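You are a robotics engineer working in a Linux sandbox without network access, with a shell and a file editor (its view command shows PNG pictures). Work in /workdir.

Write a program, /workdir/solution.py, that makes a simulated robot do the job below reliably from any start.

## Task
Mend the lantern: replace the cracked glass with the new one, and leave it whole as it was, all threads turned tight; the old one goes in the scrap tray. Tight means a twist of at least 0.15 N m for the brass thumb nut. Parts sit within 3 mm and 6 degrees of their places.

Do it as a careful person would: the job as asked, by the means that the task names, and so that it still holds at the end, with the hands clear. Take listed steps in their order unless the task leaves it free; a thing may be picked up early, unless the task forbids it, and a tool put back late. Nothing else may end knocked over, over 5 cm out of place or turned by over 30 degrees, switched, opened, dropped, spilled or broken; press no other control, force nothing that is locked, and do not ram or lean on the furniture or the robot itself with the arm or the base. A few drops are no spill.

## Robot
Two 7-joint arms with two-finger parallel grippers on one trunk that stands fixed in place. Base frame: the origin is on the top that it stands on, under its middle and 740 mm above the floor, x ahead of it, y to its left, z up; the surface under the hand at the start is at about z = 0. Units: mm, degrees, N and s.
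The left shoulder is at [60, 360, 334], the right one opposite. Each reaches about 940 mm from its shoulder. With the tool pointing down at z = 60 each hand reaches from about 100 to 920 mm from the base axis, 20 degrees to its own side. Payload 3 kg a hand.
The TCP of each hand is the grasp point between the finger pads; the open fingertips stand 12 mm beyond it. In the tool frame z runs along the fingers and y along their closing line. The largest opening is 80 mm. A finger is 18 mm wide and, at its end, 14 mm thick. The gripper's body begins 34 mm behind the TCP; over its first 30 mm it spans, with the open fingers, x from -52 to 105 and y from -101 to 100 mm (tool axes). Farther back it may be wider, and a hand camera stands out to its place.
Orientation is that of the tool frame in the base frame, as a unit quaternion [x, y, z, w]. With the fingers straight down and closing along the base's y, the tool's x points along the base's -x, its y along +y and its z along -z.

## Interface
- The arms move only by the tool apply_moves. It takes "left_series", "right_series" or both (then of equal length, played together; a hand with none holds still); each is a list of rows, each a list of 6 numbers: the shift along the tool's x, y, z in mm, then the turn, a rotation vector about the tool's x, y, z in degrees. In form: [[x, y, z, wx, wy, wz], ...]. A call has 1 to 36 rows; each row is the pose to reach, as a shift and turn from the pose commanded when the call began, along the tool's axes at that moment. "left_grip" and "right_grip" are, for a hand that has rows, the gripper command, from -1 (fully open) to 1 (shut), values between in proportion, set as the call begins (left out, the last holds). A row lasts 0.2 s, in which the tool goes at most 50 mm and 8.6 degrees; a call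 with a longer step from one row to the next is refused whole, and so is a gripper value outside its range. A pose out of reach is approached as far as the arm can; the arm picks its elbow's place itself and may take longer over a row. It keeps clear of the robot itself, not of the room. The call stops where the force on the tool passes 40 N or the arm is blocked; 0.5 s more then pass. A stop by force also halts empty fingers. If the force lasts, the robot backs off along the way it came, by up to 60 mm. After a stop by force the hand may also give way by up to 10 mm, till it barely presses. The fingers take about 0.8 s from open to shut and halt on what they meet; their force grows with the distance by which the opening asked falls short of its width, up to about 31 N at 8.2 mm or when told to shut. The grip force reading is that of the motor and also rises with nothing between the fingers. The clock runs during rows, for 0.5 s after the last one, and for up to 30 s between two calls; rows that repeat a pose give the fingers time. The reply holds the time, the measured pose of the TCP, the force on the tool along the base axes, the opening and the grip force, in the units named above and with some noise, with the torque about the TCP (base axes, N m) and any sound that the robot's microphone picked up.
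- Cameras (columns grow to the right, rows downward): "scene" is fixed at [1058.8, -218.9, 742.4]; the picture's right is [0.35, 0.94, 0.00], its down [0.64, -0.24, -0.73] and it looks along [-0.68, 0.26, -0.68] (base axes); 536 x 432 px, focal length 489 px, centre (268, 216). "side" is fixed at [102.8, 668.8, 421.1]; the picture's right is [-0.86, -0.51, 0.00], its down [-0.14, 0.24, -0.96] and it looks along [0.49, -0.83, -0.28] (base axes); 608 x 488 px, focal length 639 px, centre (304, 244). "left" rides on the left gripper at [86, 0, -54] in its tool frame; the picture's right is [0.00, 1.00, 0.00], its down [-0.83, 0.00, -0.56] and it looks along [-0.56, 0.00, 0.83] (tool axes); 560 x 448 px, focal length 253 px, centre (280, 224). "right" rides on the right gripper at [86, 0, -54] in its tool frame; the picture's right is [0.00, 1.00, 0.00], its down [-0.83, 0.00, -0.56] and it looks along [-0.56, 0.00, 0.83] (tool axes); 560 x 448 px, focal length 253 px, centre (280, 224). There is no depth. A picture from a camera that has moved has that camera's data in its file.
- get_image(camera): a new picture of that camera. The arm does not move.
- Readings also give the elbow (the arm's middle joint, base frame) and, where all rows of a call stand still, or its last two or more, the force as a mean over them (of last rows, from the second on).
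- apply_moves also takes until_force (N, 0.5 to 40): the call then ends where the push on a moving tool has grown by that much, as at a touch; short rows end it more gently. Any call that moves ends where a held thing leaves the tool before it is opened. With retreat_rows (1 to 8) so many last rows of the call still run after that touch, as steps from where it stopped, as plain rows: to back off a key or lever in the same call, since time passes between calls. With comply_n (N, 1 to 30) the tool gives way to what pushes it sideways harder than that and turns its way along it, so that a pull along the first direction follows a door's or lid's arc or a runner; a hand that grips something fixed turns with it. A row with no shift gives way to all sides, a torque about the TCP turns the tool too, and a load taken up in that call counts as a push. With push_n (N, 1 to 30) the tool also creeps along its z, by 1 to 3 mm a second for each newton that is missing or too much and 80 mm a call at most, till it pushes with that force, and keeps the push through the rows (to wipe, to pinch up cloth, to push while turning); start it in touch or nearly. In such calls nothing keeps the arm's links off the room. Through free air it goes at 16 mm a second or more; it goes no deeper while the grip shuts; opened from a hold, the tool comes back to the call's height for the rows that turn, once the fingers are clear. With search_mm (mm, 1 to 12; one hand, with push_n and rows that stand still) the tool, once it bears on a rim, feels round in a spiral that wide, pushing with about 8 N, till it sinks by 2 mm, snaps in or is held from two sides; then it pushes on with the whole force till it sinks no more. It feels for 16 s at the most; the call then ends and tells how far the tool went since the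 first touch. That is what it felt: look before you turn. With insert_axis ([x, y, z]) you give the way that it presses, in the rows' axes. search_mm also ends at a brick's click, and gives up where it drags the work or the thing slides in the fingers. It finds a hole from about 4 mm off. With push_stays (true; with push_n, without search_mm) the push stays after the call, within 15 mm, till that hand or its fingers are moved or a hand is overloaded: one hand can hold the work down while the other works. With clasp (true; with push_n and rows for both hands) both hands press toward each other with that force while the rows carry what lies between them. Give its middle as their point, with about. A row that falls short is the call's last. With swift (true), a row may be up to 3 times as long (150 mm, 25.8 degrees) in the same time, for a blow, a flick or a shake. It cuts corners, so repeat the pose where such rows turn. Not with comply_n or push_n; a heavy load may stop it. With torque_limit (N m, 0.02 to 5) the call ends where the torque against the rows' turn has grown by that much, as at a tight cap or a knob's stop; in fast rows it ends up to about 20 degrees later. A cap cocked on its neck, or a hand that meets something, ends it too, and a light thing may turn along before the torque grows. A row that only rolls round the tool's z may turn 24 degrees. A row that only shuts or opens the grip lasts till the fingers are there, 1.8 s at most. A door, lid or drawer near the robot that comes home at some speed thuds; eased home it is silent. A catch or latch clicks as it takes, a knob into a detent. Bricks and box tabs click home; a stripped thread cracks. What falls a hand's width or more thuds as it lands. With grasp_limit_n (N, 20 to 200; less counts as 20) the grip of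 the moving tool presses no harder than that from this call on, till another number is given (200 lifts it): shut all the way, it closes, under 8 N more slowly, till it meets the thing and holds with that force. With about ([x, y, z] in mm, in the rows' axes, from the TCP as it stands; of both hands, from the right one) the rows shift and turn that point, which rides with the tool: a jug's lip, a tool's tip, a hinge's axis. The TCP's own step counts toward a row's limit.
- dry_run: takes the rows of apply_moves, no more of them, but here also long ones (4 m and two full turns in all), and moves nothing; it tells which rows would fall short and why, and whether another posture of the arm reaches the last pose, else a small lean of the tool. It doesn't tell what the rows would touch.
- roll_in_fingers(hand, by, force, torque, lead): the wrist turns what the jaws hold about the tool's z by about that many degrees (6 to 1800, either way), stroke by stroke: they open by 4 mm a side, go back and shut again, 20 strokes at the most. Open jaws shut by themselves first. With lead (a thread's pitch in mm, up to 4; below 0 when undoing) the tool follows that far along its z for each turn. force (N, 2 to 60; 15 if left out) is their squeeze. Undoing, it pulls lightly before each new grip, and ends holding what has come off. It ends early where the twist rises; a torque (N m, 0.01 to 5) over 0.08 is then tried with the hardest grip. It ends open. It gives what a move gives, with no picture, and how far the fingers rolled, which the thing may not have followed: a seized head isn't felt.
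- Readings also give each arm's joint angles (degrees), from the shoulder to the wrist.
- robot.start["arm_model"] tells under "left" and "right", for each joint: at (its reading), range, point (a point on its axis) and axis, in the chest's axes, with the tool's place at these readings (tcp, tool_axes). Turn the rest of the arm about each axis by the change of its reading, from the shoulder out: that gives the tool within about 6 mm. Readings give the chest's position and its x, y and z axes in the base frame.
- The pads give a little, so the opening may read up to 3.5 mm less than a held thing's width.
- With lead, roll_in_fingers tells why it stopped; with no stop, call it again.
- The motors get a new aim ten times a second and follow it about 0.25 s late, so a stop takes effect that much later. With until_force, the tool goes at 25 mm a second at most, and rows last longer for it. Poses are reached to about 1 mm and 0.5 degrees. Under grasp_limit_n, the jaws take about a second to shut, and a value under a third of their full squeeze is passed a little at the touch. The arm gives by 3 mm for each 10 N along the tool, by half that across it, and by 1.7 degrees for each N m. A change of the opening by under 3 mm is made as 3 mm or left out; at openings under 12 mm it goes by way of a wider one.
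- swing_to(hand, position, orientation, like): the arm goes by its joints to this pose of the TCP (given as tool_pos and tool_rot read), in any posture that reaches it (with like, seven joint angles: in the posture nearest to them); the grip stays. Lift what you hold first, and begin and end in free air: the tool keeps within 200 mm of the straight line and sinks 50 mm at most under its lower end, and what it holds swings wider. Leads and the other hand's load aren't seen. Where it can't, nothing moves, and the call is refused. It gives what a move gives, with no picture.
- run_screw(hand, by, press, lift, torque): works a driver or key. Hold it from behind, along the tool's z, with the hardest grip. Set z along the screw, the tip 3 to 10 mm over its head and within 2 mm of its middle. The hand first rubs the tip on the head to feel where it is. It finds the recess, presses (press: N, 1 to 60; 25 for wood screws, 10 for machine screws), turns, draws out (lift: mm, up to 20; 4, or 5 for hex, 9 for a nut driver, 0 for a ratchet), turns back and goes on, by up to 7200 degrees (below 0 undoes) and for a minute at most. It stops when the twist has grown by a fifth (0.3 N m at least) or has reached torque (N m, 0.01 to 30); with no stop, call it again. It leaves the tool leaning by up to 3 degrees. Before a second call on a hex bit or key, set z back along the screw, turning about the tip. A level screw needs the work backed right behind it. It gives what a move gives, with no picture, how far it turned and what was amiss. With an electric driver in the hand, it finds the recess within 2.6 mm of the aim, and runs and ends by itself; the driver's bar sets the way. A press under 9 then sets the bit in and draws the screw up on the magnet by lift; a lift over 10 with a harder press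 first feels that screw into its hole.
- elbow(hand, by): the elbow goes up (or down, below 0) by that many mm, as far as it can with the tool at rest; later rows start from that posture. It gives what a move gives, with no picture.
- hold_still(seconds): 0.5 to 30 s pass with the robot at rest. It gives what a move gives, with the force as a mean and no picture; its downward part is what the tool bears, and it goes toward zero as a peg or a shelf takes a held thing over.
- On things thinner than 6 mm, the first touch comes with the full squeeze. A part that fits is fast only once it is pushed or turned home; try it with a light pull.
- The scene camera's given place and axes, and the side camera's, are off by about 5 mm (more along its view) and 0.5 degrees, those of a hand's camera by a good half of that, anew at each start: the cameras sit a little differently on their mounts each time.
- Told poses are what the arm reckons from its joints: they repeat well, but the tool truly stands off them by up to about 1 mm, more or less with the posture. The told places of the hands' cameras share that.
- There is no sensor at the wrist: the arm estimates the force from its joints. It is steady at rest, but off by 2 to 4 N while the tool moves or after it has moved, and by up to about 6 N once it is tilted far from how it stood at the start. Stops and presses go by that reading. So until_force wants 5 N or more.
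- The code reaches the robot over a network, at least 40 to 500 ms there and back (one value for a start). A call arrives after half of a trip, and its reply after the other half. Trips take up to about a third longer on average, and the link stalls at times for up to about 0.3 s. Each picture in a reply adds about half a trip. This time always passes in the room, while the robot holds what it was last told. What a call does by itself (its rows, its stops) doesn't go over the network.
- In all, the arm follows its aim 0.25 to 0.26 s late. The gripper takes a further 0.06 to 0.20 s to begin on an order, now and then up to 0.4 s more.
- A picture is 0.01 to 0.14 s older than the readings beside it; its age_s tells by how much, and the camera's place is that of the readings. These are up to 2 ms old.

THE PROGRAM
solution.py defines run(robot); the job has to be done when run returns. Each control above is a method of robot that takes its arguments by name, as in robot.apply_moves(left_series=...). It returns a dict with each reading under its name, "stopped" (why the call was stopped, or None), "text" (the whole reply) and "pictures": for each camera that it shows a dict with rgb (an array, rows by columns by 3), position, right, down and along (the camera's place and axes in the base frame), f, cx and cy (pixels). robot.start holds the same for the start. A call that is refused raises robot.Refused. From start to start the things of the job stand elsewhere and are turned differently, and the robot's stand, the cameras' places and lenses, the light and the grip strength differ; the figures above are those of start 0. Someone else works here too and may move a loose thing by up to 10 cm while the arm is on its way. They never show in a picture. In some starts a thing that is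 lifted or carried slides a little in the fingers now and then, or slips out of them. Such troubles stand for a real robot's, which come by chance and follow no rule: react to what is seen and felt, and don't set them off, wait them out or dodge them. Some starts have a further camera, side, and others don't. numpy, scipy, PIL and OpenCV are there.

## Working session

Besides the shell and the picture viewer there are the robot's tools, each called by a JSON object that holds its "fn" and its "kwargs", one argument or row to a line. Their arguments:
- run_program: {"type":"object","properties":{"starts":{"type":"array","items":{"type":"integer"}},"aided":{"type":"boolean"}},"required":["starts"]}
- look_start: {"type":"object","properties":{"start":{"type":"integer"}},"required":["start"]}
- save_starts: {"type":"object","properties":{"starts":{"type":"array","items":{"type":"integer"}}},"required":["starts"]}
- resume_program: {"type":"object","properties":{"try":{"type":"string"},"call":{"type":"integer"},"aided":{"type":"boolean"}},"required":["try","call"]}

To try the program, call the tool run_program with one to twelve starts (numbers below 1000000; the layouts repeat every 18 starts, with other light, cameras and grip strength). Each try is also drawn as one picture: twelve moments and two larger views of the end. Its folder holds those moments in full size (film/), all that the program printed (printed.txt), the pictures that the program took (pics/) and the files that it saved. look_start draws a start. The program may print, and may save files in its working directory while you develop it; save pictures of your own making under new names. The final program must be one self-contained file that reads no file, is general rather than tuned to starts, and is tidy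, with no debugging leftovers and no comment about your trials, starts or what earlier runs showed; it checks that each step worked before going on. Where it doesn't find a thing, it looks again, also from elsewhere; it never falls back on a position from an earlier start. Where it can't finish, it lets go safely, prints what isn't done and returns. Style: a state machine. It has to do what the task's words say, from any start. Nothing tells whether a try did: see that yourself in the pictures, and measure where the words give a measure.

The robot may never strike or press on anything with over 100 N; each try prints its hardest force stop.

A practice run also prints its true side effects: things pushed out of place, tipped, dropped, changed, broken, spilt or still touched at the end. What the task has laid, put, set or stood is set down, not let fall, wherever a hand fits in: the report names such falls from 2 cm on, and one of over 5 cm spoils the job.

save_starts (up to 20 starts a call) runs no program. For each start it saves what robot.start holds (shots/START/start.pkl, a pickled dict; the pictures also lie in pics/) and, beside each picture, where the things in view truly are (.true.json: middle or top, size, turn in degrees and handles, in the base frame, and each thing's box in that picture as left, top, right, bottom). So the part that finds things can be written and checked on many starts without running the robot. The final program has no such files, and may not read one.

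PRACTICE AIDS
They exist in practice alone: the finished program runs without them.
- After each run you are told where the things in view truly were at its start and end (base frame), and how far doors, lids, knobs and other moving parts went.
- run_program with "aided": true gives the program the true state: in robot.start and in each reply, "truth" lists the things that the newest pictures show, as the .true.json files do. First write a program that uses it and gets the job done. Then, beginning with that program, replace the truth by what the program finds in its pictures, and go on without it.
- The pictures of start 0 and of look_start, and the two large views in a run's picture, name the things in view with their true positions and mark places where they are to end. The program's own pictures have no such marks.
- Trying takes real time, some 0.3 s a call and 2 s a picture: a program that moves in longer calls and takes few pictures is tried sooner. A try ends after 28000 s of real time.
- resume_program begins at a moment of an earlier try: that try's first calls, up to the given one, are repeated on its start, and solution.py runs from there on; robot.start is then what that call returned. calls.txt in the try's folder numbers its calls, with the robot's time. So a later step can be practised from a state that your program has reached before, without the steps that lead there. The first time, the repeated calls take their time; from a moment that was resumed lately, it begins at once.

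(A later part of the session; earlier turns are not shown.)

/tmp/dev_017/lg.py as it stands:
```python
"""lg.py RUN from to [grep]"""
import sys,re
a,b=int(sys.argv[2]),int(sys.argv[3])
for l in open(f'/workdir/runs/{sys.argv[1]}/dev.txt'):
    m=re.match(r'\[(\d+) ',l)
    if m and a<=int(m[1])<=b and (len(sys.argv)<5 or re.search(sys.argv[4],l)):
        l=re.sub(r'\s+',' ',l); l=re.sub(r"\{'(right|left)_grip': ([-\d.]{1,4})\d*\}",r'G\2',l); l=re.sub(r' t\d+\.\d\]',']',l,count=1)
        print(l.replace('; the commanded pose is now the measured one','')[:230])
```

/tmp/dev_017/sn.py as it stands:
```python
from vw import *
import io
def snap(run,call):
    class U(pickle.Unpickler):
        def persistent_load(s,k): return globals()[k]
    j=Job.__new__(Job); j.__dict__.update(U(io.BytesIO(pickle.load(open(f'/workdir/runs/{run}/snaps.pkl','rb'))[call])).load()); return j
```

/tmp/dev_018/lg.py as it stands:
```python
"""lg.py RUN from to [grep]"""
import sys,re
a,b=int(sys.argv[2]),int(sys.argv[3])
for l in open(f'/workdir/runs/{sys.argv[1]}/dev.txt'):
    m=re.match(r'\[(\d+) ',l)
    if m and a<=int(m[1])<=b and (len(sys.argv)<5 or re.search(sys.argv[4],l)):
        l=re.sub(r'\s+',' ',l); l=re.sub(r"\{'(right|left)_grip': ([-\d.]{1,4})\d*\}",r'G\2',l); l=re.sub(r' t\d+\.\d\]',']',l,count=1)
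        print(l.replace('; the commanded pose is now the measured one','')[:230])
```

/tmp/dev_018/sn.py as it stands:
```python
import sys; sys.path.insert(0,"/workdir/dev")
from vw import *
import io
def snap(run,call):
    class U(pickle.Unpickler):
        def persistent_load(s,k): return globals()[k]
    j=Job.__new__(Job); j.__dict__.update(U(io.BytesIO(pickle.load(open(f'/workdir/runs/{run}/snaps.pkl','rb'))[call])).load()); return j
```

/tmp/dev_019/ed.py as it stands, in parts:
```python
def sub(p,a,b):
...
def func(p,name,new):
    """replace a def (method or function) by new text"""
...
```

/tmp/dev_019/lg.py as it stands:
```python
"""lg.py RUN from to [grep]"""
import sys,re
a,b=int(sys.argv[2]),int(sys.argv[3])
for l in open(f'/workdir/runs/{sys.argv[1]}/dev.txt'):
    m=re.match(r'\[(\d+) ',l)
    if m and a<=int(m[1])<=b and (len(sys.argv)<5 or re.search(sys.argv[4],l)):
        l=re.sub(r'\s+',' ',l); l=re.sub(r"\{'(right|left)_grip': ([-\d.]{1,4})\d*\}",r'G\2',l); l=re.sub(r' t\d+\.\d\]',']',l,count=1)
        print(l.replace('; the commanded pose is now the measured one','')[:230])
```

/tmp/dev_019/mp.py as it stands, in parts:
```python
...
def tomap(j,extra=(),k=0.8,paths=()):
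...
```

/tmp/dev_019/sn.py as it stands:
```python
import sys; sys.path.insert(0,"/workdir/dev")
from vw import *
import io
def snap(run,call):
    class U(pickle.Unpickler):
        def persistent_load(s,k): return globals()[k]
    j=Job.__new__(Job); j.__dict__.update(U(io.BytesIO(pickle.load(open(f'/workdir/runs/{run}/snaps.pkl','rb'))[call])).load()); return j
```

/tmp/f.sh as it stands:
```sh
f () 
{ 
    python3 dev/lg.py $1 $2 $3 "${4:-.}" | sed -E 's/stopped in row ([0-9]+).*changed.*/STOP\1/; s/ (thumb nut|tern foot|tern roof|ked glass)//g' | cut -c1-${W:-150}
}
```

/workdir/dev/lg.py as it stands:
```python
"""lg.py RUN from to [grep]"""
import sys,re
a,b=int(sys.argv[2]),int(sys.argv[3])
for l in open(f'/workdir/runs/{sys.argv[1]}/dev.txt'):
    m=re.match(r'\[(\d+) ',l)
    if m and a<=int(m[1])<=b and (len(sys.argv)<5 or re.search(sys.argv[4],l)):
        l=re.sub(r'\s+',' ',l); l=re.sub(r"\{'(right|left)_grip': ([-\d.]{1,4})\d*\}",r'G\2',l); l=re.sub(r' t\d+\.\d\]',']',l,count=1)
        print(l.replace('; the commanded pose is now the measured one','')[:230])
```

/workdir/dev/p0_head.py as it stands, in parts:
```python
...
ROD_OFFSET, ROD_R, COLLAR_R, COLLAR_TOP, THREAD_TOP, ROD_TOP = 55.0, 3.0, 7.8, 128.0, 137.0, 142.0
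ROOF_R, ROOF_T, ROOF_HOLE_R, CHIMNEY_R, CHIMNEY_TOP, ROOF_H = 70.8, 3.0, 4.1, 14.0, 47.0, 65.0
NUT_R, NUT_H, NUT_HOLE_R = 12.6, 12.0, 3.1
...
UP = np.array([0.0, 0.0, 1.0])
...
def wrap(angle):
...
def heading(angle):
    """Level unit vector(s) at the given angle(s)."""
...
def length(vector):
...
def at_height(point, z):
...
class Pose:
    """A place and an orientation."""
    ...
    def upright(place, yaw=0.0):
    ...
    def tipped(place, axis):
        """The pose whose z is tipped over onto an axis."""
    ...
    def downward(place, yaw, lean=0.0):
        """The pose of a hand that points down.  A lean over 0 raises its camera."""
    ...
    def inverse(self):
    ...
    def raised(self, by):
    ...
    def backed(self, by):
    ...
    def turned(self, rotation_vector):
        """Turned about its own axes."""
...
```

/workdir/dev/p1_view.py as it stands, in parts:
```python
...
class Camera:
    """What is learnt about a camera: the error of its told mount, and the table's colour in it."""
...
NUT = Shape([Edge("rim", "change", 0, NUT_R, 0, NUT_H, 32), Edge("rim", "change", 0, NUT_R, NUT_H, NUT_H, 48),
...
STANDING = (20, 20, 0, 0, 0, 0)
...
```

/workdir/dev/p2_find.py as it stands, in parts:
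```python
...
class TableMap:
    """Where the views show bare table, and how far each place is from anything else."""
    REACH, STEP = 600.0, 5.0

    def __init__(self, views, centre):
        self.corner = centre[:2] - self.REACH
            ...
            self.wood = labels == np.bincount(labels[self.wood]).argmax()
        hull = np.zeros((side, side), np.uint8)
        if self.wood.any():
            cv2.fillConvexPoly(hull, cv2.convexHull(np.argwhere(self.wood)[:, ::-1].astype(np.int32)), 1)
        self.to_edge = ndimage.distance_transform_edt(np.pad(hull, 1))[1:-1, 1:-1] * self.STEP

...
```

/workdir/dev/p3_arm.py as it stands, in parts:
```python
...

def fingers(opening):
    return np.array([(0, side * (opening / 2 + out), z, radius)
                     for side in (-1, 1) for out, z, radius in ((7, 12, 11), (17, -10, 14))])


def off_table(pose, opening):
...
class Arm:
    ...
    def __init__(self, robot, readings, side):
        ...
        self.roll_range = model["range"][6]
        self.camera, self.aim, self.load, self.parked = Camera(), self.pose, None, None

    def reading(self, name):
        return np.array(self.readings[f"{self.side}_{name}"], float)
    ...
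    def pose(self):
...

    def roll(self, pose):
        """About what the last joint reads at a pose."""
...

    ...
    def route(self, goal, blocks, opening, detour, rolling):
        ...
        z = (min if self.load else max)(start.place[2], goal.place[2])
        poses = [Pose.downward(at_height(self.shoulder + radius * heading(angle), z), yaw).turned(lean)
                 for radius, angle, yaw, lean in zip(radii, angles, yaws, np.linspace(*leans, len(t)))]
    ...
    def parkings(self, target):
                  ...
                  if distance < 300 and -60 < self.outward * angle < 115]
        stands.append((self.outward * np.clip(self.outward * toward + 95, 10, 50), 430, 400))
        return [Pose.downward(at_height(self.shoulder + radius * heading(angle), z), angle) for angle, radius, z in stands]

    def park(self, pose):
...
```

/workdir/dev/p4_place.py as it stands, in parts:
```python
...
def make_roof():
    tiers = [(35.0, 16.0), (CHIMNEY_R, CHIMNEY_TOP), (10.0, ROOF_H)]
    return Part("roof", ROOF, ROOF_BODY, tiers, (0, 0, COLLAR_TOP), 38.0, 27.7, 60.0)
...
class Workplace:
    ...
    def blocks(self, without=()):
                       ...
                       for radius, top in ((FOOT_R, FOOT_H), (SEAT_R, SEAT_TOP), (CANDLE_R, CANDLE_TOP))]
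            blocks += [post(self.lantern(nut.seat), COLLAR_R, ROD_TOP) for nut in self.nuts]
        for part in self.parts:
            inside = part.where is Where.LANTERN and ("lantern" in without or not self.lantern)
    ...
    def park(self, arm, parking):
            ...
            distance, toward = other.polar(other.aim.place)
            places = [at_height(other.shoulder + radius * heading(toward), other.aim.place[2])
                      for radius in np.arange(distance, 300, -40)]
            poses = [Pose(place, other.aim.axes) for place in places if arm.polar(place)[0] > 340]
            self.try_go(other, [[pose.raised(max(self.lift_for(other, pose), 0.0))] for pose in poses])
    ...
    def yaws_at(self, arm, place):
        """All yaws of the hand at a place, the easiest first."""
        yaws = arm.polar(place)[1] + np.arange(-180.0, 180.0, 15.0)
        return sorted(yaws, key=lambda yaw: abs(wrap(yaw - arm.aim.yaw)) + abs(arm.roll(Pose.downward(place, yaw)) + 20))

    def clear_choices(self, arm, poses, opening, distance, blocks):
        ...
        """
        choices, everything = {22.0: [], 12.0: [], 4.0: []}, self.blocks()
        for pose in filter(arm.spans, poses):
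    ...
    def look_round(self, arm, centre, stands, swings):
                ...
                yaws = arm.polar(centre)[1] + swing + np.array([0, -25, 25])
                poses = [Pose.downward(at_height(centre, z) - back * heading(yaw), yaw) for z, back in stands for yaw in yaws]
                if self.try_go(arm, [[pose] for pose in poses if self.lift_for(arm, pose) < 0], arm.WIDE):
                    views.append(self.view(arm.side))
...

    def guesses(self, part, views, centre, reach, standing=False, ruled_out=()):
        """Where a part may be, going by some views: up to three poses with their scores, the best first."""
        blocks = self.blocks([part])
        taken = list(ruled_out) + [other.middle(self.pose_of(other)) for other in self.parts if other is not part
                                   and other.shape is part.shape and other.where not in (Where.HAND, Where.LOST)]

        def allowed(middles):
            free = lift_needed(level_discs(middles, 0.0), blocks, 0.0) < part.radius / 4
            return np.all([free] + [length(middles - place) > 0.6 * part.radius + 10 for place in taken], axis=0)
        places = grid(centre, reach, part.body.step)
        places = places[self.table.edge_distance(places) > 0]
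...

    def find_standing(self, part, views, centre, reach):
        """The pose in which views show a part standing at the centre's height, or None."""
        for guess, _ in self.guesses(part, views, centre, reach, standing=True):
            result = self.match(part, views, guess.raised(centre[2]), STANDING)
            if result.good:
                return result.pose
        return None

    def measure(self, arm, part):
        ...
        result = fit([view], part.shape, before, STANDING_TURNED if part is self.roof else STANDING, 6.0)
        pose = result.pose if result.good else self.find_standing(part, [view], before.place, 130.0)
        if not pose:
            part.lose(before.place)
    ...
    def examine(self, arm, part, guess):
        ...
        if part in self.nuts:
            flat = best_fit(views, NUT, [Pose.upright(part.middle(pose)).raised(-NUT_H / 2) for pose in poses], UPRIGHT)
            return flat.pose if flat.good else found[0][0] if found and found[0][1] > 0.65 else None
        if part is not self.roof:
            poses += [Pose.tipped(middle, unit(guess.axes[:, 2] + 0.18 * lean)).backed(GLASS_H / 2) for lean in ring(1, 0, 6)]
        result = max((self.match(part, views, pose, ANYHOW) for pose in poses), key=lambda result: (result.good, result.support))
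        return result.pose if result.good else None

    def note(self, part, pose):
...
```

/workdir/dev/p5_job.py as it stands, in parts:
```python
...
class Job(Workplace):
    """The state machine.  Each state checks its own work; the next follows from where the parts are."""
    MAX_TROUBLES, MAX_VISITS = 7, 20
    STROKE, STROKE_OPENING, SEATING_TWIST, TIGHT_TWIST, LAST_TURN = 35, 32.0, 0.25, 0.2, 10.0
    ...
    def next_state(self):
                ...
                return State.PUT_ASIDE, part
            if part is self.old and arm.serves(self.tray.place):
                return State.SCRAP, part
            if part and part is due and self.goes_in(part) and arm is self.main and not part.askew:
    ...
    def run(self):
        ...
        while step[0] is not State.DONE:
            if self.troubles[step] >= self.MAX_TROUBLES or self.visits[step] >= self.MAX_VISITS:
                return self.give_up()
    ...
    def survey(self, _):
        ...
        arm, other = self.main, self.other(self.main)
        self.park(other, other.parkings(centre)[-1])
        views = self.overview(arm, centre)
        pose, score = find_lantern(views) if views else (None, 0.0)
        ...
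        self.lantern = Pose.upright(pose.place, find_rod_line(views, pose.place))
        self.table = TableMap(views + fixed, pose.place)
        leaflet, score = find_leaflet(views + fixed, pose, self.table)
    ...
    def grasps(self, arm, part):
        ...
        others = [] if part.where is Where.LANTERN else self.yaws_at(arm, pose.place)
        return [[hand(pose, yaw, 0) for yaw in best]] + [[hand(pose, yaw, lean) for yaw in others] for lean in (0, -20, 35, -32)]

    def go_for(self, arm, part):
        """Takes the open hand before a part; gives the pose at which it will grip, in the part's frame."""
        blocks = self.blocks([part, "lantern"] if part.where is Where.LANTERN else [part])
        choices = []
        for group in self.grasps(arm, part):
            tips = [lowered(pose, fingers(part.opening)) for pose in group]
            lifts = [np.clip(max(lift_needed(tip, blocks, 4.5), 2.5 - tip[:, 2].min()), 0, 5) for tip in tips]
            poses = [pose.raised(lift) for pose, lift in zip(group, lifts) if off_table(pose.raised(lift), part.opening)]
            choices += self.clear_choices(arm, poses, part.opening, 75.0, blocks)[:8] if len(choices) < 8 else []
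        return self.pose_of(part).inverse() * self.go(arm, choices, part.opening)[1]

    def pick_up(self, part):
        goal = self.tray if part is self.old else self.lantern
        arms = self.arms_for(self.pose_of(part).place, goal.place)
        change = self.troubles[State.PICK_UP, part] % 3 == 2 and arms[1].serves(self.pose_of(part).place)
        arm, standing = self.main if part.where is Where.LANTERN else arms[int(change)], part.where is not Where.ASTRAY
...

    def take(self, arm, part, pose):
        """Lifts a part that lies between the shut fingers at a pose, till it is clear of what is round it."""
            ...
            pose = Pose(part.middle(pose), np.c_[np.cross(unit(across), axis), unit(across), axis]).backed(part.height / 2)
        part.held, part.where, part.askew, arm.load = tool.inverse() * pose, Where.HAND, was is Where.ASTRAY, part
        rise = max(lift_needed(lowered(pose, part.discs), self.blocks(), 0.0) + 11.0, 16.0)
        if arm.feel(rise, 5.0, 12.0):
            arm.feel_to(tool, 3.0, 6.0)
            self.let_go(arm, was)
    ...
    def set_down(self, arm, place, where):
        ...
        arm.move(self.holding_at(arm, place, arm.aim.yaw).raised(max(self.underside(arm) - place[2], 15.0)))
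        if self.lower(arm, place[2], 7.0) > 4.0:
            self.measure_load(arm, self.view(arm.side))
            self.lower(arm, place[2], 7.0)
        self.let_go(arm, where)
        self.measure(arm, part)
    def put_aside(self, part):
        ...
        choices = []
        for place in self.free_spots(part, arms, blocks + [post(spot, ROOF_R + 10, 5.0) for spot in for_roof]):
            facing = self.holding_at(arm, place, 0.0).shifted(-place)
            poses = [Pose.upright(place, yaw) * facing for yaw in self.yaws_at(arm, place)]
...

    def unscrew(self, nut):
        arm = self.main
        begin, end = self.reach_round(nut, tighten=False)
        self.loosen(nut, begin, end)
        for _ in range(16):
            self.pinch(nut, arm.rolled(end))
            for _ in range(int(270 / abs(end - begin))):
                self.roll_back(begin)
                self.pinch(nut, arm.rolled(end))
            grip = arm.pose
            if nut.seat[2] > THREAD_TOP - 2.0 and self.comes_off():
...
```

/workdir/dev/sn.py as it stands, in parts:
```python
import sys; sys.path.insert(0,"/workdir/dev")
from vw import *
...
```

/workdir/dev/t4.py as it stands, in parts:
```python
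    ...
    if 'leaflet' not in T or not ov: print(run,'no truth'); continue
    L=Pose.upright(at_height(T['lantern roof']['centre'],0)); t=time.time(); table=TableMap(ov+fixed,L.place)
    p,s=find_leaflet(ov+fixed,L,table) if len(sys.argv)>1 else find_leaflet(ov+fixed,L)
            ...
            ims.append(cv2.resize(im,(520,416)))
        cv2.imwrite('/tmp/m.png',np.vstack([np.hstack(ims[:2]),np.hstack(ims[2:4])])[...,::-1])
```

```bash
cd /workdir; . /tmp/f.sh; for s in 6 14; do f 023_start$s 100 1200 'STATE|PRINT' | cut -c1-150 | sed 's/ dry .*//' | head -32; done
```

```text
[151] STATE PUT_ASIDE nut
[155] PRINT INJECTED DROP nut [420.7, 4.9, 221.0] 
[156] PRINT PUT_ASIDE: the nut left the fingers 
[158] STATE SEARCH nut
[167] PRINT noted nut LANTERN [420.5 5.3 142.7] tilt 0 axis 0 [498.0, -73.0, 137.0] y135.0 t0 | [420.0, 5.0, 143.0] y-167.0 t0 
[167] STATE UNSCREW nut
[184] PRINT UNSCREW: the lantern turns along with the nut 
[186] STATE UNSCREW nut
[212] STATE PUT_ASIDE nut
[221] STATE UNSCREW nut
[348] STATE PUT_ASIDE nut
[352] PRINT INJECTED DROP nut [524.8, 29.7, 201.1] 
[353] PRINT PUT_ASIDE: the nut left the fingers 
[355] STATE SEARCH nut
[364] PRINT noted nut ASTRAY [524.3 31.6 136.6] tilt 0 axis 0 [524.0, 31.0, 137.0] y-104.0 t1 | [200.0, 34.0, 6.0] y-150.0 t0 
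[364] STATE PICK_UP nut
[364] PRINT PICK_UP: the right arm finds no way 
[365] STATE SEARCH nut
[374] PRINT noted nut ASTRAY [524.3 31.4 136.6] tilt 0 axis 0 [524.0, 31.0, 137.0] y-104.0 t1 | [200.0, 34.0, 6.0] y-150.0 t0 
[374] STATE PICK_UP nut
[374] PRINT PICK_UP: the right arm finds no way 
[375] STATE SEARCH nut
[384] PRINT noted nut ASTRAY [524.4 31.7 136.3] tilt 0 axis 0 [524.0, 31.0, 137.0] y-104.0 t1 | [200.0, 34.0, 6.0] y-150.0 t0 
[384] STATE PICK_UP nut
[384] PRINT PICK_UP: the left arm finds no way 
[385] STATE SEARCH nut
[394] PRINT noted nut ASTRAY [524.3 31.6 136.1] tilt 0 axis 0 [524.0, 31.0, 137.0] y-104.0 t1 | [200.0, 34.0, 6.0] y-150.0 t0 
[394] STATE PICK_UP nut
[407] STATE PUT_ASIDE nut
[416] STATE PICK_UP roof
[424] PRINT PICK_UP: the roof has moved 
[426] STATE PICK_UP roof
[188] STATE PUT_ASIDE nut
[197] STATE UNSCREW nut
[356] STATE PUT_ASIDE nut
[360] PRINT INJECTED DROP nut [427.4, -54.3, 219.6] 
[361] PRINT PUT_ASIDE: the nut left the fingers 
[363] STATE SEARCH nut
[372] PRINT noted nut ASTRAY [427.2 -53.9 136.8] tilt 0 axis 0 [428.0, -55.0, 138.0] y5.0 t1 | [507.0, 97.0, 6.0] y-99.0 t0 
[372] STATE PICK_UP nut
[372] PRINT PICK_UP: the right arm finds no way 
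[373] STATE SEARCH nut
[382] PRINT noted nut ASTRAY [427.1 -54.1 137. ] tilt 0 axis 0 [428.0, -55.0, 138.0] y5.0 t1 | [507.0, 97.0, 6.0] y-99.0 t0 
[382] STATE PICK_UP nut
[382] PRINT PICK_UP: the right arm finds no way 
[383] STATE SEARCH nut
[392] PRINT noted nut ASTRAY [427. -54. 137.3] tilt 0 axis 0 [428.0, -55.0, 138.0] y5.0 t1 | [507.0, 97.0, 6.0] y-99.0 t0 
[392] STATE PICK_UP nut
[392] PRINT PICK_UP: the left arm finds no way 
[393] STATE SEARCH nut
[402] PRINT noted nut ASTRAY [427.2 -54. 136.9] tilt 0 axis 0 [428.0, -55.0, 138.0] y5.0 t1 | [507.0, 97.0, 6.0] y-99.0 t0 
[402] STATE PICK_UP nut
[402] PRINT PICK_UP: the right arm finds no way 
[403] STATE SEARCH nut
[412] PRINT noted nut ASTRAY [427.4 -54. 136.6] tilt 0 axis 0 [428.0, -55.0, 138.0] y5.0 t1 | [507.0, 97.0, 6.0] y-99.0 t0 
[412] STATE PICK_UP nut
[412] PRINT PICK_UP: the right arm finds no way 
[413] STATE SEARCH nut
[422] PRINT noted nut ASTRAY [427.2 -54.1 137. ] tilt 0 axis 0 [428.0, -55.0, 138.0] y5.0 t1 | [507.0, 97.0, 6.0] y-99.0 t0 
[422] STATE PICK_UP nut
[422] PRINT PICK_UP: the left arm finds no way 
[423] STATE SEARCH nut
[432] PRINT noted nut ASTRAY [427.2 -54. 136.7] tilt 0 axis 0 [428.0, -55.0, 138.0] y5.0 t1 | [507.0, 97.0, 6.0] y-99.0 t0 
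[432] STATE PICK_UP nut
```

```bash
cd /workdir; cat > dev/cov.py <<'E'
"""coverage of grasps for a nut lying on or beside the lantern"""
from sn import *
import time
j=snap('023_start14',372); offline(j); nut=[n for n in j.nuts if n.where is Where.ASTRAY][0]; other=[n for n in j.nuts if n is not nut][0]
fresh=make_roof(); j.roof.discs=fresh.discs; nut.opening=make_nut(1).opening
arm=j.arms[0]; j.arms[1].parked=j.arms[1].aim; j.making_room=lambda a,p:iter([0])
if len(sys.argv)>1: other.where=Where.LANTERN
def test(place,tilt=0):
    nut.pose=Pose.upright(place) if not tilt else Pose.tipped(place+NUT_R*UP,heading(tilt*1.0)).backed(NUT_H/2)
    try: j.go_for(arm,nut)
    except Stop as s: return '%3d'%round(np.degrees(np.arcsin((s.args[1][-1].axes[2,0]))))
    except Trouble: return '  .'
t=time.time()
print('      ',*['%3d'%a for a in range(0,360,15)])
for z,rs in ((131,(48,55,62,68)),(0,(85,95,110,130))):
    for r in rs:
        print('%3d%3d'%(z,r),*[test(j.lantern(r*heading(float(a)))+z*UP) if min(length(r*heading(float(a))-s*ROD_OFFSET*heading(0.)) for s in(1,-1))>16 or not z else '  x' for a in range(0,360,15)])
print('yaw',j.lantern.yaw,time.time()-t)
E
cd dev; python3 cov.py
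```

```text
         0  15  30  45  60  75  90 105 120 135 150 165 180 195 210 225 240 255 270 285 300 315 330 345
131 48   x   x   .   .   .   .   .   .   .   .   .   x   x   x   .   .   .   . -32 -32   .   .   .   x
131 55   x   x   .   . -20 -20 -20 -20 -20   .   .   x   x   x   .   . -20 -20 -20 -20 -20   .   .   x
131 62   x   0   0 -20 -20 -20 -20 -20   0   0   .   .   x   0   . -20 -20 -20 -20 -20 -20 -20   .   .
131 68   x   0   0   0   0   0   0   0   0   0   0   0   x   0   0   0   0   0   0   0   0   0   0   0
  0 85   .   .   .   .   .   .   .   .   .   .   .   .   .   .   .   .   .   .   .   .   .   .   .   .
  0 95   .   .   .   .   .   .   .   .   .   .   .   .   .   .   .   .   . -20   .   .   .   .   .   .
  0110   .   .   .   .   .   .   .   .   .   .   .   . -20 -20   .   . -20 -20 -20 -20 -20   .   .   .
  0130   .   .   .   .   .   .   .   .   .   .   .   . -20   .   .   . -20 -20 -20 -20 -20   .   .   .
yaw -224.0075673314153 77.63749289512634
```

```bash
cd /workdir/dev; cat > /tmp/d.py <<'E'
import sys; sys.path.insert(0,'/workdir/dev')
from mp import *
j=snap('023_start14',372); offline(j); nut=[n for n in j.nuts if n.where is Where.ASTRAY][0]
arm=j.arms[0]; print(j.lantern.place,arm.roll_range, j.leaflet.place, j.tray.place, j.new.pose.place)
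nut.pose=Pose.upright(j.lantern(130*heading(15.)))
blocks=j.blocks([nut])
for g in j.grasps(arm,nut)[1:3]:
  for p in g[:24:2]:
    d=arm.discs(p,44); L=[lift_needed(d,[b],4.,True) for b in blocks]; k=int(np.argmax(L)); b=blocks[k]
    i=int(np.argmax([lift_needed(x[None],[b],4.,True) for x in d]))
    print(round(wrap(p.yaw)),arm.spans(p),off_table(p,44),round(max(L)),k,b.pose.place,b.radius,b.back,i,d[i])
cv2.imwrite('/tmp/m.png',tomap(j,[(nut.pose.place,(0,0,255))]))
E
python3 /tmp/d.py
```

```text
[384.5 -35.3   0. ] [-209.0, 119.0] [ 247.  -185.5    0. ] [635.  -90.5   0. ] [316.5  73.    0. ]
-29 True True 109 29 [316.5  73.    0. ] 28.0 110.0 2 [284.7  53.3   3.   11. ]
1 True True 63 29 [316.5  73.    0. ] 28.0 110.0 8 [284.5  40.1  49.   18. ]
31 True True 63 29 [316.5  73.    0. ] 28.0 110.0 8 [276.5  45.3  49.   18. ]
61 True True 95 11 [345.    2.9   0. ] 7.8 142.0 4 [351.3  -0.1  49.   18. ]
91 True True 95 11 [345.    2.9   0. ] 7.8 142.0 12 [355.2  15.9  49.   18. ]
106 True True 109 29 [316.5  73.    0. ] 28.0 110.0 0 [298.6  36.    3.   11. ]
121 True True 109 29 [316.5  73.    0. ] 28.0 110.0 0 [295.6  42.9   3.   11. ]
-119 True True 95 11 [345.    2.9   0. ] 7.8 142.0 11 [337.9 -24.7  49.   18. ]
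-89 False True 95 11 [345.    2.9   0. ] 7.8 142.0 10 [331.2  15.3  49.   18. ]
151 True True 109 29 [316.5  73.    0. ] 28.0 110.0 0 [284.7  53.3   3.   11. ]
-179 True True 95 11 [345.    2.9   0. ] 7.8 142.0 23 [338.8  29.5  49.   22. ]
-149 True True 63 29 [316.5  73.    0. ] 28.0 110.0 15 [276.5  45.3  49.   18. ]
-29 True False 112 29 [316.5  73.    0. ] 28.0 110.0 2 [288.3  51.3  -0.   11. ]
1 True False 67 29 [316.5  73.    0. ] 28.0 110.0 9 [271.4  63.8  45.6  18. ]
31 True False 55 3 [ 247.  -185.5    0. ] 12.0 265.0 45 [ 98.7 -58.8 147.5  55. ]
61 True False 99 11 [345.    2.9   0. ] 7.8 142.0 4 [345.3 -11.   45.6  18. ]
91 True False 108 11 [345.    2.9   0. ] 7.8 142.0 12 [355.4   5.1  36.   18. ]
106 True False 112 29 [316.5  73.    0. ] 28.0 110.0 0 [297.5  39.9  -0.   11. ]
121 True False 112 29 [316.5  73.    0. ] 28.0 110.0 0 [293.4  46.4  -0.   11. ]
-119 True False 108 11 [345.    2.9   0. ] 7.8 142.0 18 [335.4  20.9  36.   18. ]
-89 False False 99 11 [345.    2.9   0. ] 7.8 142.0 10 [330.8  27.8  45.6  18. ]
151 True False 134 11 [345.    2.9   0. ] 7.8 142.0 24 [351.2 -15.9  10.4  22. ]
-179 True False 134 11 [345.    2.9   0. ] 7.8 142.0 24 [362.3  30.1  10.4  22. ]
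-149 True False 108 11 [345.    2.9   0. ] 7.8 142.0 18 [323.3 -10.5  36.   18. ]
```

```bash
cd /workdir/dev; cp -r /workdir/dev /tmp/dev_023; cat > /tmp/e1.py <<'E'
import sys; sys.path.insert(0,'/workdir/dev')
from ed import *
# table: the robot stands on it
sub('2','''    """Where the views show bare table, and how far each place is from anything else."""
    REACH, STEP = 600.0, 5.0

    def __init__(self, views, centre):''','''    """Where the views show bare table, and how far places are from its edge.  The robot's feet stand on it too."""
    REACH, STEP = 600.0, 5.0

    def __init__(self, views, centre, feet):''')
sub('2','''        hull = np.zeros((side, side), np.uint8)
        if self.wood.any():
            cv2.fillConvexPoly(hull, cv2.convexHull(np.argwhere(self.wood)[:, ::-1].astype(np.int32)), 1)
''','''        hull, cells = np.zeros((side, side), np.uint8), np.r_[np.argwhere(self.wood), self.cells(feet)]
        cv2.fillConvexPoly(hull, cv2.convexHull(cells[:, ::-1].astype(np.int32)), 1)
''')
func('2','lookup','''
    def cells(self, places):
        return np.round((np.asarray(places)[..., :2] - self.corner) / self.STEP).astype(int)

    def lookup(self, table, places):
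        cells = self.cells(places).clip(0, len(table) - 1)
        return table[cells[..., 0], cells[..., 1]]
''')
sub('5','TableMap(views + fixed, pose.place)','TableMap(views + fixed, pose.place, [arm.shoulder, other.shoulder])')
# finer models
func('3','fingers','''
def fingers(opening):
    return np.array([(x, side * (opening / 2 + out), z, radius) for side in (-1, 1)
                     for x, out, z, radius in ((-2.5, 7, 12, 7.5), (2.5, 7, 12, 7.5), (0, 17, -10, 14))])
''')
sub('4','tiers = [(35.0, 16.0), (CHIMNEY_R','tiers = [(35.0, 7.0), (28.0, 11.5), (21.0, 16.0), (CHIMNEY_R')
sub('4','''            blocks += [post(self.lantern(nut.seat), COLLAR_R, ROD_TOP) for nut in self.nuts]
''','''            blocks += [post(self.lantern(nut.seat), radius, top)
                       for nut in self.nuts for radius, top in ((COLLAR_R, COLLAR_TOP), (ROD_R, ROD_TOP))]
''')
sub('4','choices, everything = {22.0: [], 12.0: [], 4.0: []}','choices, everything = {22.0: [], 12.0: [], 5.0: [], 2.0: []}')
sub('4','np.arange(-180.0, 180.0, 15.0)\n        return sorted','np.arange(-180.0, 180.0, 12.0)\n        return sorted')
sub('5','''        return [[hand(pose, yaw, 0) for yaw in best]] + [[hand(pose, yaw, lean) for yaw in others] for lean in (0, -20, 35, -32)]''',
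'''        leaning = [[hand(pose, yaw, lean) for yaw in others] for lean in (0, -12, -22, 20, 35, -32)]
        return [[hand(pose, yaw, 0) for yaw in best]] + leaning''')
func('5','go_for','''
    def go_for(self, arm, part):
        """Takes the open hand before a part; gives the pose at which it will grip, in the part's frame."""
        blocks = self.blocks([part, "lantern"] if part.where is Where.LANTERN else [part])
        for opening in (part.opening, part.width + 11):
            choices = []
            for group in self.grasps(arm, part):
                tips = [lowered(pose, fingers(opening)) for pose in group]
                lifts = [np.clip(max(lift_needed(tip, blocks, 4.0), 2.5 - tip[:, 2].min()), 0, 5) for tip in tips]
                poses = [pose.raised(lift) for pose, lift in zip(group, lifts) if off_table(pose.raised(lift), opening)]
                choices += self.clear_choices(arm, poses, opening, 75.0, blocks)[:8] if len(choices) < 8 else []
            if len(choices) > 2:
                break
        return self.pose_of(part).inverse() * self.go(arm, choices, opening)[1]
''')
E
python3 /tmp/e1.py; sed -i 's/^if len(sys.argv)>1.*/if "o" in sys.argv: other.where=Where.LANTERN\nif "b" in sys.argv: j.leaflet=None; j.new.where=Where.LOST/; s/range(0,360,15)/range(0,360,20)/g' cov.py; (python3 cov.py b > /tmp/c1 &  python3 cov.py o > /tmp/c2; wait); cat /tmp/c1 /tmp/c2
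```

```text
         0  20  40  60  80 100 120 140 160 180 200 220 240 260 280 300 320 340
131 48   x -12 -12 -12 -12 -12 -12 -12 -12   x -12 -12 -12 -12 -12 -12 -12 -12
131 55   x -12 -12 -12 -12 -12 -12 -12 -12   x -12 -12 -12 -12 -12 -12 -12 -12
131 62   x   0   0   0   0   0   0   0   0   x   0   0   0   0   0   0   0   0
131 68   x   0   0   0   0   0   0   0   0   x   0   0   0   0   0   0   0   0
  0 85   .   .   .   .   .   .   .   .   .   .   .   .   .   .   .   .   .   .
  0 95   . -22 -22 -22   .   . -22 -22 -22   . -22   . -22 -22 -22 -22   . -22
  0110 -12 -12 -12 -12   .   . -12 -12 -12 -12 -22 -22 -22 -22 -22 -22 -22 -22
  0130   0   0   0   0   0   0   0   0   0 -12  20  20 -12 -12 -12 -12 -22 -12
yaw -224.0075673314153 153.11381936073303
         0  20  40  60  80 100 120 140 160 180 200 220 240 260 280 300 320 340
131 48   x   .   . -12 -12 -12 -12 -12 -12   x -12 -12 -12 -12 -12 -12   .   .
131 55   x   . -12 -12 -12 -12 -12 -12 -12   x -12 -12 -12 -12 -12 -12 -12   .
131 62   x   0   0   0   0   0   0   0   0   x   0   0   0   0   0   0   0   0
131 68   x   0   0   0   0   0   0   0   0   x   0   0   0   0   0   0   0   0
  0 85   .   .   .   .   .   .   .   .   .   .   .   .   .   .   .   .   .   .
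  0 95   .   .   .   .   .   .   .   .   .   . -22   . -22 -22 -22   .   .   .
  0110   .   .   .   .   .   .   .   .   . -12 -22 -22 -22 -22 -22 -22   .   .
  0130   .   .   .   .   .   .   .   .   . -12  20  20 -12 -12 -12 -12   .   .
yaw -224.0075673314153 236.2167990207672
```

```bash
cd /workdir/dev; cat > /tmp/e2.py <<'E'
import sys; sys.path.insert(0,'/workdir/dev')
from ed import *
# 4: back out from under things
sub('5','''        part.held, part.where, part.askew, arm.load = tool.inverse() * pose, Where.HAND, was is Where.ASTRAY, part
        rise = max(lift_needed(lowered(pose, part.discs), self.blocks(), 0.0) + 11.0, 16.0)
        if arm.feel(rise, 5.0, 12.0):
''','''        out = self.out_from_under(arm, part) if was is not Where.LANTERN else arm.aim
        part.held, part.where, part.askew, arm.load = tool.inverse() * pose, Where.HAND, was is Where.ASTRAY, part
        rise = max(lift_needed(lowered(out * part.held, part.discs), self.blocks(), 0.0) + 11.0, 16.0)
        if arm.play(line(arm.aim, out, 5.0) + line(out, out.raised(rise), 5.0), until_force=12.0):
''')
sub('5','''    def take(self, arm, part, pose):''','''    def out_from_under(self, arm, part):
        """The nearest pose back along the fingers at which nothing hangs over the hand."""
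        poses, blocks = [arm.aim.backed(by) for by in range(0, 200, 10)], self.blocks([part])
        return next((pose for pose in poses if lift_needed(arm.discs(pose, arm.opening), blocks, 0.0) < 0), arm.aim)

    def take(self, arm, part, pose):''')
# 2
sub('5','''        if self.lower(arm, place[2], 7.0) > 4.0:
            self.measure_load(arm, self.view(arm.side))
            self.lower(arm, place[2], 7.0)
''','''        if not -7.0 < self.lower(arm, place[2], 7.0) < 4.0:
            self.measure_load(arm, self.view(arm.side))
            if self.lower(arm, place[2], 18.0) <= -18.0:
                raise Trouble(f"there is nothing to stand the {part.name} on")
''')
sub('5','''        for place in self.free_spots(part, arms, blocks + [post(spot, ROOF_R + 10, 5.0) for spot in for_roof]):
''','''        spots = self.free_spots(part, arms, blocks + [post(spot, ROOF_R + 10, 5.0) for spot in for_roof])
        for place in spots[self.troubles[State.PUT_ASIDE, part]:]:
''')
# 3
sub('4','''    def guesses(self, part, views''','''    def apart_from_twin(self, part, middles):
        """Whether places are off that of the other part that looks like this one."""
        twins = [other.middle(self.pose_of(other)) for other in self.parts
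                 if other is not part and other.shape is part.shape and other.where not in (Where.HAND, Where.LOST)]
        return np.all([length((middles - twin)[..., :2]) > part.radius for twin in twins], axis=0)

    def guesses(self, part, views''')
sub('4','''        taken = list(ruled_out) + [other.middle(self.pose_of(other)) for other in self.parts if other is not part
                                   and other.shape is part.shape and other.where not in (Where.HAND, Where.LOST)]
''','')
sub('4','''            return np.all([free] + [length(middles - place) > 0.6 * part.radius + 10 for place in taken], axis=0)
''','''            fresh = np.all([length(middles - place) > 0.6 * part.radius + 10 for place in ruled_out], axis=0)
            return free & fresh & self.apart_from_twin(part, middles)
''')
sub('4','''            flat = best_fit(views, NUT, [Pose.upright(part.middle(pose)).raised(-NUT_H / 2) for pose in poses], UPRIGHT)
            return flat.pose if flat.good else found[0][0] if found and found[0][1] > 0.65 else None
''','''            flats = [fit(views, NUT, Pose.upright(part.middle(pose)).raised(-NUT_H / 2), UPRIGHT) for pose in poses]
            return self.likeliest(part, flats) or (found[0][0] if found and found[0][1] > 0.65 else None)
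''')
sub('4','''        result = max((self.match(part, views, pose, ANYHOW) for pose in poses), key=lambda result: (result.good, result.support))
        return result.pose if result.good else None
''','''        return self.likeliest(part, [self.match(part, views, pose, ANYHOW) for pose in poses])
''')
sub('4','''    def find_standing(self''','''    def likeliest(self, part, results):
        """The pose of the best of some fits of a part, or None if none is good."""
        good = [result for result in results if result.good and self.apart_from_twin(part, part.middle(result.pose))]
        return max(good, key=lambda result: result.support).pose if good else None

    def find_standing(self''')
sub('4','''            result = self.match(part, views, guess.raised(centre[2]), STANDING)
            if result.good:
                return result.pose
''','''            pose = self.likeliest(part, [self.match(part, views, guess.raised(centre[2]), STANDING)])
            if pose:
                return pose
''')
sub('4','''        pose = result.pose if result.good else self.find_standing(part, [view], before.place, 130.0)
''','''        pose = self.likeliest(part, [result]) or self.find_standing(part, [view], before.place, 130.0)
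''')
# 5
func('5','unscrew','''
    def unscrew(self, nut):
        arm = self.main
        begin, end = self.reach_round(nut, tighten=False)
        for round_ in range(16):
            if nut.seat[2] > THREAD_TOP - 2.0:
                self.pinch(nut)
                if self.takes_off(nut):
                    return
''')
E
sed -i '/^# 5$/,$d' /tmp/e2.py; python3 /tmp/e2.py; . /tmp/f.sh; cd ..; f 023_start6 167 212 | grep -v fit | head -44 | cut -c1-130
```

```text
[167] guesses nut [28, 29, 30] ['[420.5 5.9 145. ] t32 s1.00', '[403.2 34.1 76.6] t12 s0.22', '[402.1 42.7 24.3] t65 s0.19'] [498.
[167] guesses nut [28, 29, 30] ['[383.2 54.8 6. ] t0 s0.17', '[473. 39. 6.] t0 s0.17', '[452.2 49.1 6. ] t0 s0.17'] [498.0, -73.0,
[167] PRINT noted nut LANTERN [420.5 5.3 142.7] tilt 0 axis 0 [498.0, -73.0, 137.0] y135.0 t0 | [420.0, 5.0, 143.0] y-167.0 t0 
[167] STATE UNSCREW nut dry 11 real 465 cpu 8 
[169] r 12 G0.05 [420.4 5.3 211.3] y-68.8 tilt0.3 F[-0.1, -0.2, -0.4] Tz0.0 w38.4 g0.2 
[171] r 9 [420.2 5.7 176.5] y-8.9 tilt0.3 F[-0.7, -1.0, 0.2] Tz-0.07 w38.4 g0.1 
[172] r 2 [420.4 5.5 176.6] y-8.9 tilt0.4 F[-0.5, -0.6, 0.7] Tz-0.03 w38.4 g0.0 
[174] r 4 [420.2 5.5 176.3] y-69.1 tilt0.2 F[-0.3, -0.2, 0.4] Tz-0.1 w38.4 g0.0 
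[176] r 2 [420.7 5.4 165.8] y-69.0 tilt0.3 F[0.0, 0.0, 0.4] Tz-0.06 w38.4 g0.1 
[177] r 2 [420.7 5.4 165.7] y-68.2 tilt0.3 F[0.0, 0.1, 0.6] Tz0.2 w38.4 g0.2 
[178] r 2 [420.7 6.4 165.5] y-68.8 tilt0.3 F[1.0, 0.0, 0.5] Tz0.12 w38.4 g0.0 
[179] r 5 {'until_force': 7.0} [420.4 6. 151.7] y-68.9 tilt0.3 F[0.0, 0.7, -0.1] Tz-0.11 w38.4 g0.1 
[180] r 1 G1.0 [420.1 6.1 151.5] y-68.8 tilt0.2 F[-0.6, 0.7, 0.0] Tz0.0 w23.9 g34.9 
[181] r 18 [420.6 5.1 151.5] y-9.6 tilt0.4 F[0.8, -1.4, -0.2] Tz-0.64 w23.0 g34.6 
[183] r 11 [420.8 5.6 151.3] y-45.4 tilt0.1 F[3.6, -3.6, -0.7] Tz-0.09 w22.6 g34.9 
[184] PRINT UNSCREW: the lantern turns along with the nut 
[185] r 1 G0.18 [420.8 5.6 151.2] y-45.4 tilt0.0 F[0.3, 0.1, -0.9] Tz-0.1 w32.6 g0.0 
[186] r 4 {'until_force': 15.0} [420.2 6.2 167.3] y-45.5 tilt0.0 F[-0.1, 0.7, -1.7] Tz0.0 w32.6 g0.1 
[186] STATE UNSCREW nut dry 12 real 519 cpu 8 
[188] r 6 G0.05 [420.4 6.1 211.4] y-42.9 tilt0.1 F[-0.9, 0.2, 0.2] Tz0.01 w37.6 g0.1 
[190] r 11 [421.3 5.1 176.5] y27.7 tilt0.4 F[0.6, -1.2, 0.1] Tz-0.12 w37.6 g0.1 
[191] r 2 [422.1 5.1 176.4] y27.5 tilt0.3 F[0.2, -1.2, -0.4] Tz-0.15 w37.6 g0.0 
[193] r 4 [422. 5.6 176.7] y-42.9 tilt0.1 F[-0.6, 0.2, -0.7] Tz-0.2 w37.6 g0.1 
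[195] r 2 [421.2 4.5 165.5] y-42.2 tilt0.1 F[0.0, -0.8, 0.0] Tz-0.04 w37.6 g0.0 
[196] r 2 [420.8 5.7 165.7] y-42.7 tilt0.1 F[0.5, -1.6, -0.2] Tz0.11 w37.6 g0.0 
[197] r 2 [422.1 5.9 165.7] y-42.7 tilt0.1 F[-0.2, -1.2, -0.6] Tz0.16 w37.6 g0.0 
[198] r 5 {'until_force': 7.0} [422.2 5.4 150.9] y-42.7 tilt0.1 F[0.0, 1.3, -0.3] Tz-0.02 w37.6 g0.0 
[199] r 1 G1.0 [422. 5. 150.9] y-42.7 tilt0.1 F[-1.0, -0.1, -0.3] Tz-0.14 w22.6 g35.1 
[200] r 21 [422.4 5.4 151. ] y27.4 tilt0.0 F[-1.2, 0.0, 0.3] Tz0.11 w22.6 g34.7 
[202] r 4 G0.19 [422.6 5.3 150.9] y-43.1 tilt0.1 F[0.5, 0.2, -1.2] Tz-0.13 w32.6 g0.1 
[203] r 4 G1.0 [422.5 5.5 150.8] y27.4 tilt0.1 F[0.6, 0.7, 0.7] Tz-0.15 w24.1 g34.9 
[204] r 4 G0.19 [422.7 5.3 151.1] y-42.9 tilt0.1 F[-0.3, 0.9, -0.1] Tz-0.1 w32.1 g0.1 
[205] r 4 G1.0 [421.9 5.7 151. ] y27.4 tilt0.1 F[0.5, 0.8, -0.2] Tz-0.02 w23.2 g34.8 
[206] r 4 G0.19 [422.4 5.1 151. ] y-42.9 tilt0.1 F[0.2, -0.8, 0.3] Tz0.07 w32.2 g0.0 
[207] r 4 G1.0 [422.5 5.8 150.9] y27.5 tilt0.2 F[1.0, 2.8, -0.6] Tz-0.04 w23.8 g35.0 
[208] r 4 G0.19 [422.6 5.2 151.1] y-43.1 tilt0.1 F[0.5, -1.0, -0.5] Tz0.17 w31.8 g0.1 
[209] r 4 G1.0 [422.7 5.7 151.2] y27.3 tilt0.3 F[0.3, 0.7, -1.1] Tz-0.16 w23.8 g35.0 
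[210] r 2 [422.6 6. 152.9] y27.4 tilt0.3 F[0.8, 0.2, -1.3] Tz0.07 w23.8 g35.1 
[211] r 4 {'until_force': 12.0} [422.1 5.3 169.2] y27.4 tilt0.3 F[0.3, 0.3, -2.2] Tz-0.27 w23.8 g35.2 
[212] STATE PUT_ASIDE nut dry 13 real 590 cpu 8 
```

```bash
cd /workdir/dev; cat > /tmp/e3.py <<'E'
import sys; sys.path.insert(0,'/workdir/dev')
from ed import *
# 6
sub('5','if part is self.old and arm.serves(self.tray.place):\n                return State.SCRAP','if part is self.old and arm.serves(self.tray.place) and part.held.tilt > 150:\n                return State.SCRAP')
# 7
sub('3','''        self.camera, self.aim, self.load, self.parked = Camera(), self.pose, None, None
''','''        self.camera, self.aim, self.load, self.parked = Camera(), self.pose, None, None
        self.aside = self.polar(self.aim.place)[1] + 20 * self.outward
''')
sub('3','''    def roll(self, pose):''','''    def out_at(self, distance, direction, z):
        return at_height(self.shoulder + distance * heading(direction), z)

    def kept_out(self, place, least):
        """A place, moved out from the shoulder if it is too near: the elbow would go far back."""
        distance, direction = self.polar(place)
        return self.out_at(max(distance, least), direction, place[2])

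    def roll(self, pose):''')
sub('3','Pose.downward(at_height(self.shoulder + radius * heading(angle), z), yaw).turned(lean)','Pose.downward(self.out_at(radius, angle, z), yaw).turned(lean)')
sub('3','''        stands.append((self.outward * np.clip(self.outward * toward + 95, 10, 50), 430, 400))
        return [Pose.downward(at_height(self.shoulder + radius * heading(angle), z), angle) for angle, radius, z in stands]
''','''        return [Pose.downward(self.out_at(radius, angle, z), angle) for angle, radius, z in stands + [(self.aside, 430, 400)]]
''')
sub('4','''            places = [at_height(other.shoulder + radius * heading(toward), other.aim.place[2])
                      for radius in np.arange(distance, 300, -40)]
''','''            places = [other.out_at(radius, toward, other.aim.place[2]) for radius in np.arange(distance, 300, -40)]
''')
sub('4','''                poses = [Pose.downward(at_height(centre, z) - back * heading(yaw), yaw) for z, back in stands for yaw in yaws]
''','''                poses = [Pose.downward(arm.kept_out(at_height(centre, z) - back * heading(yaw), 340.0), yaw)
                         for z, back in stands for yaw in yaws]
''')
sub('5','''        self.park(other, other.parkings(centre)[-1])
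''','''        other.aside = 50 * other.outward
        self.park(other, other.parkings(centre)[-1])
''')
sub('5','if self.troubles[step] >= self.MAX_TROUBLES or','if self.troubles[step] >= self.MAX_TROUBLES.get(step[0], 7) or')
sub('5','MAX_TROUBLES, MAX_VISITS = 7, 20','MAX_TROUBLES, MAX_VISITS = {State.SEARCH: 3, State.INSPECT: 3}, 20')
E
python3 /tmp/e3.py; cat x4.py; cat build.py; sed -i 's/TableMap(ov+fixed,L.place)/TableMap(ov+fixed,L.place,[(60,360,0),(60,-360,0)])/; s/^    L=Pose.upright(at_height(T\[.lantern roof.\]\[.centre.\],0)); t=time.time();/    L=Pose.upright(at_height(T["lantern roof"]["centre"],0)); [learn_wood(c,L.place) for c in [ov]+[[v] for v in fixed]]; t=time.time();/' t4.py; python3 t4.py 1
```

```text
def experiment(j):
    j.MAX_TROUBLES = 2
    j.run()
"""build.py final | dev [stop=STATE] [resume=TRY:CALL] [exp=file]"""
import sys,glob,pickle
src=''.join(open(f).read() for f in sorted(glob.glob('/workdir/dev/p[0-8]_*.py')))
if sys.argv[1]!='final':
    o=dict(a.split('=') for a in sys.argv[2:]); R=None
    if 'resume' in o:
        t,c=o['resume'].split(':'); R=(int(c),pickle.load(open(f'/workdir/runs/{t}/snaps.pkl','rb'))[int(c)])
    src+=open('/workdir/dev/p9_dev.py').read()+f"\nSTOP_AT={o.get('stop')!r}\nRESUME={R!r}\nDROP={o.get('drop',0)}\nMAXDROPS={o.get('maxdrops',2)}\nDROPWHAT={o.get('what','.')!r}\n"+(open(o['exp']).read() if 'exp' in o else '')
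compile(src,'s','exec'); open('/workdir/solution.py','w').write(src); print(len(src.split('\n')),'lines')
019_start0 2 3 [  6.  -29.1] 0 s0.71 1.4s lantern at [  81.6 -262. ]
019_start1 2 3 [-11.8 -29.5] 0 s0.67 1.4s lantern at [ -77.5 -268.1]
019_start11 2 3 [  0.2 -22.7] -1 s0.79 1.5s lantern at [  85.8 -244.2]
019_start13 2 3 [  5.1 -23.9] 1 s0.79 1.3s lantern at [  72.6 -255. ]
019_start2 2 3 [ -3.5 -25.2] -0 s0.66 1.3s lantern at [ -99.1 -217.4]
019_start3 2 3 [  0.7 -26.2] 1 s0.79 1.3s lantern at [ -20.5 -285. ]
019_start4 2 3 [ -6.9 -25.1] -0 s0.70 1.4s lantern at [  29.2 -232.2]
019_start5 2 3 [ -6.4 -24.7] -1 s0.67 1.3s lantern at [  -8.5 -268.7]
019_start7 2 2 [ -5.3 -22.5] 0 s0.81 1.1s lantern at [  97.9 -270. ]
019_start8 2 3 [ -2.1 -24.7] 0 s0.72 1.2s lantern at [  42.4 -298.4]
017_start16 2 3 [ -7.3 -24.7] -1 s0.79 1.3s lantern at [-100.8 -246.2]
017_start7 2 2 [ -5.3 -22.5] 0 s0.80 1.0s lantern at [  97.9 -270. ]
010_start19 FileNotFoundError(2, 'No such file or di
010_start20 FileNotFoundError(2, 'No such file or di
010_start21 FileNotFoundError(2, 'No such file or di
010_start22 FileNotFoundError(2, 'No such file or di
010_start23 FileNotFoundError(2, 'No such file or di
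010_start25 FileNotFoundError(2, 'No such file or di
010_start27 FileNotFoundError(2, 'No such file or di
010_start29 FileNotFoundError(2, 'No such file or di
010_start31 FileNotFoundError(2, 'No such file or di
010_start32 FileNotFoundError(2, 'No such file or di
010_start34 FileNotFoundError(2, 'No such file or di
010_start35 FileNotFoundError(2, 'No such file or di
```

```bash
cd /workdir; python3 dev/build.py dev; python3 dev/lint.py 2>&1 | grep -v "unused local" | head -20
```

```text
2063 lines
unknown attrs ['support']
unused attrs ['onto_plane', 'places']
long lines [690, 719, 1084]
```

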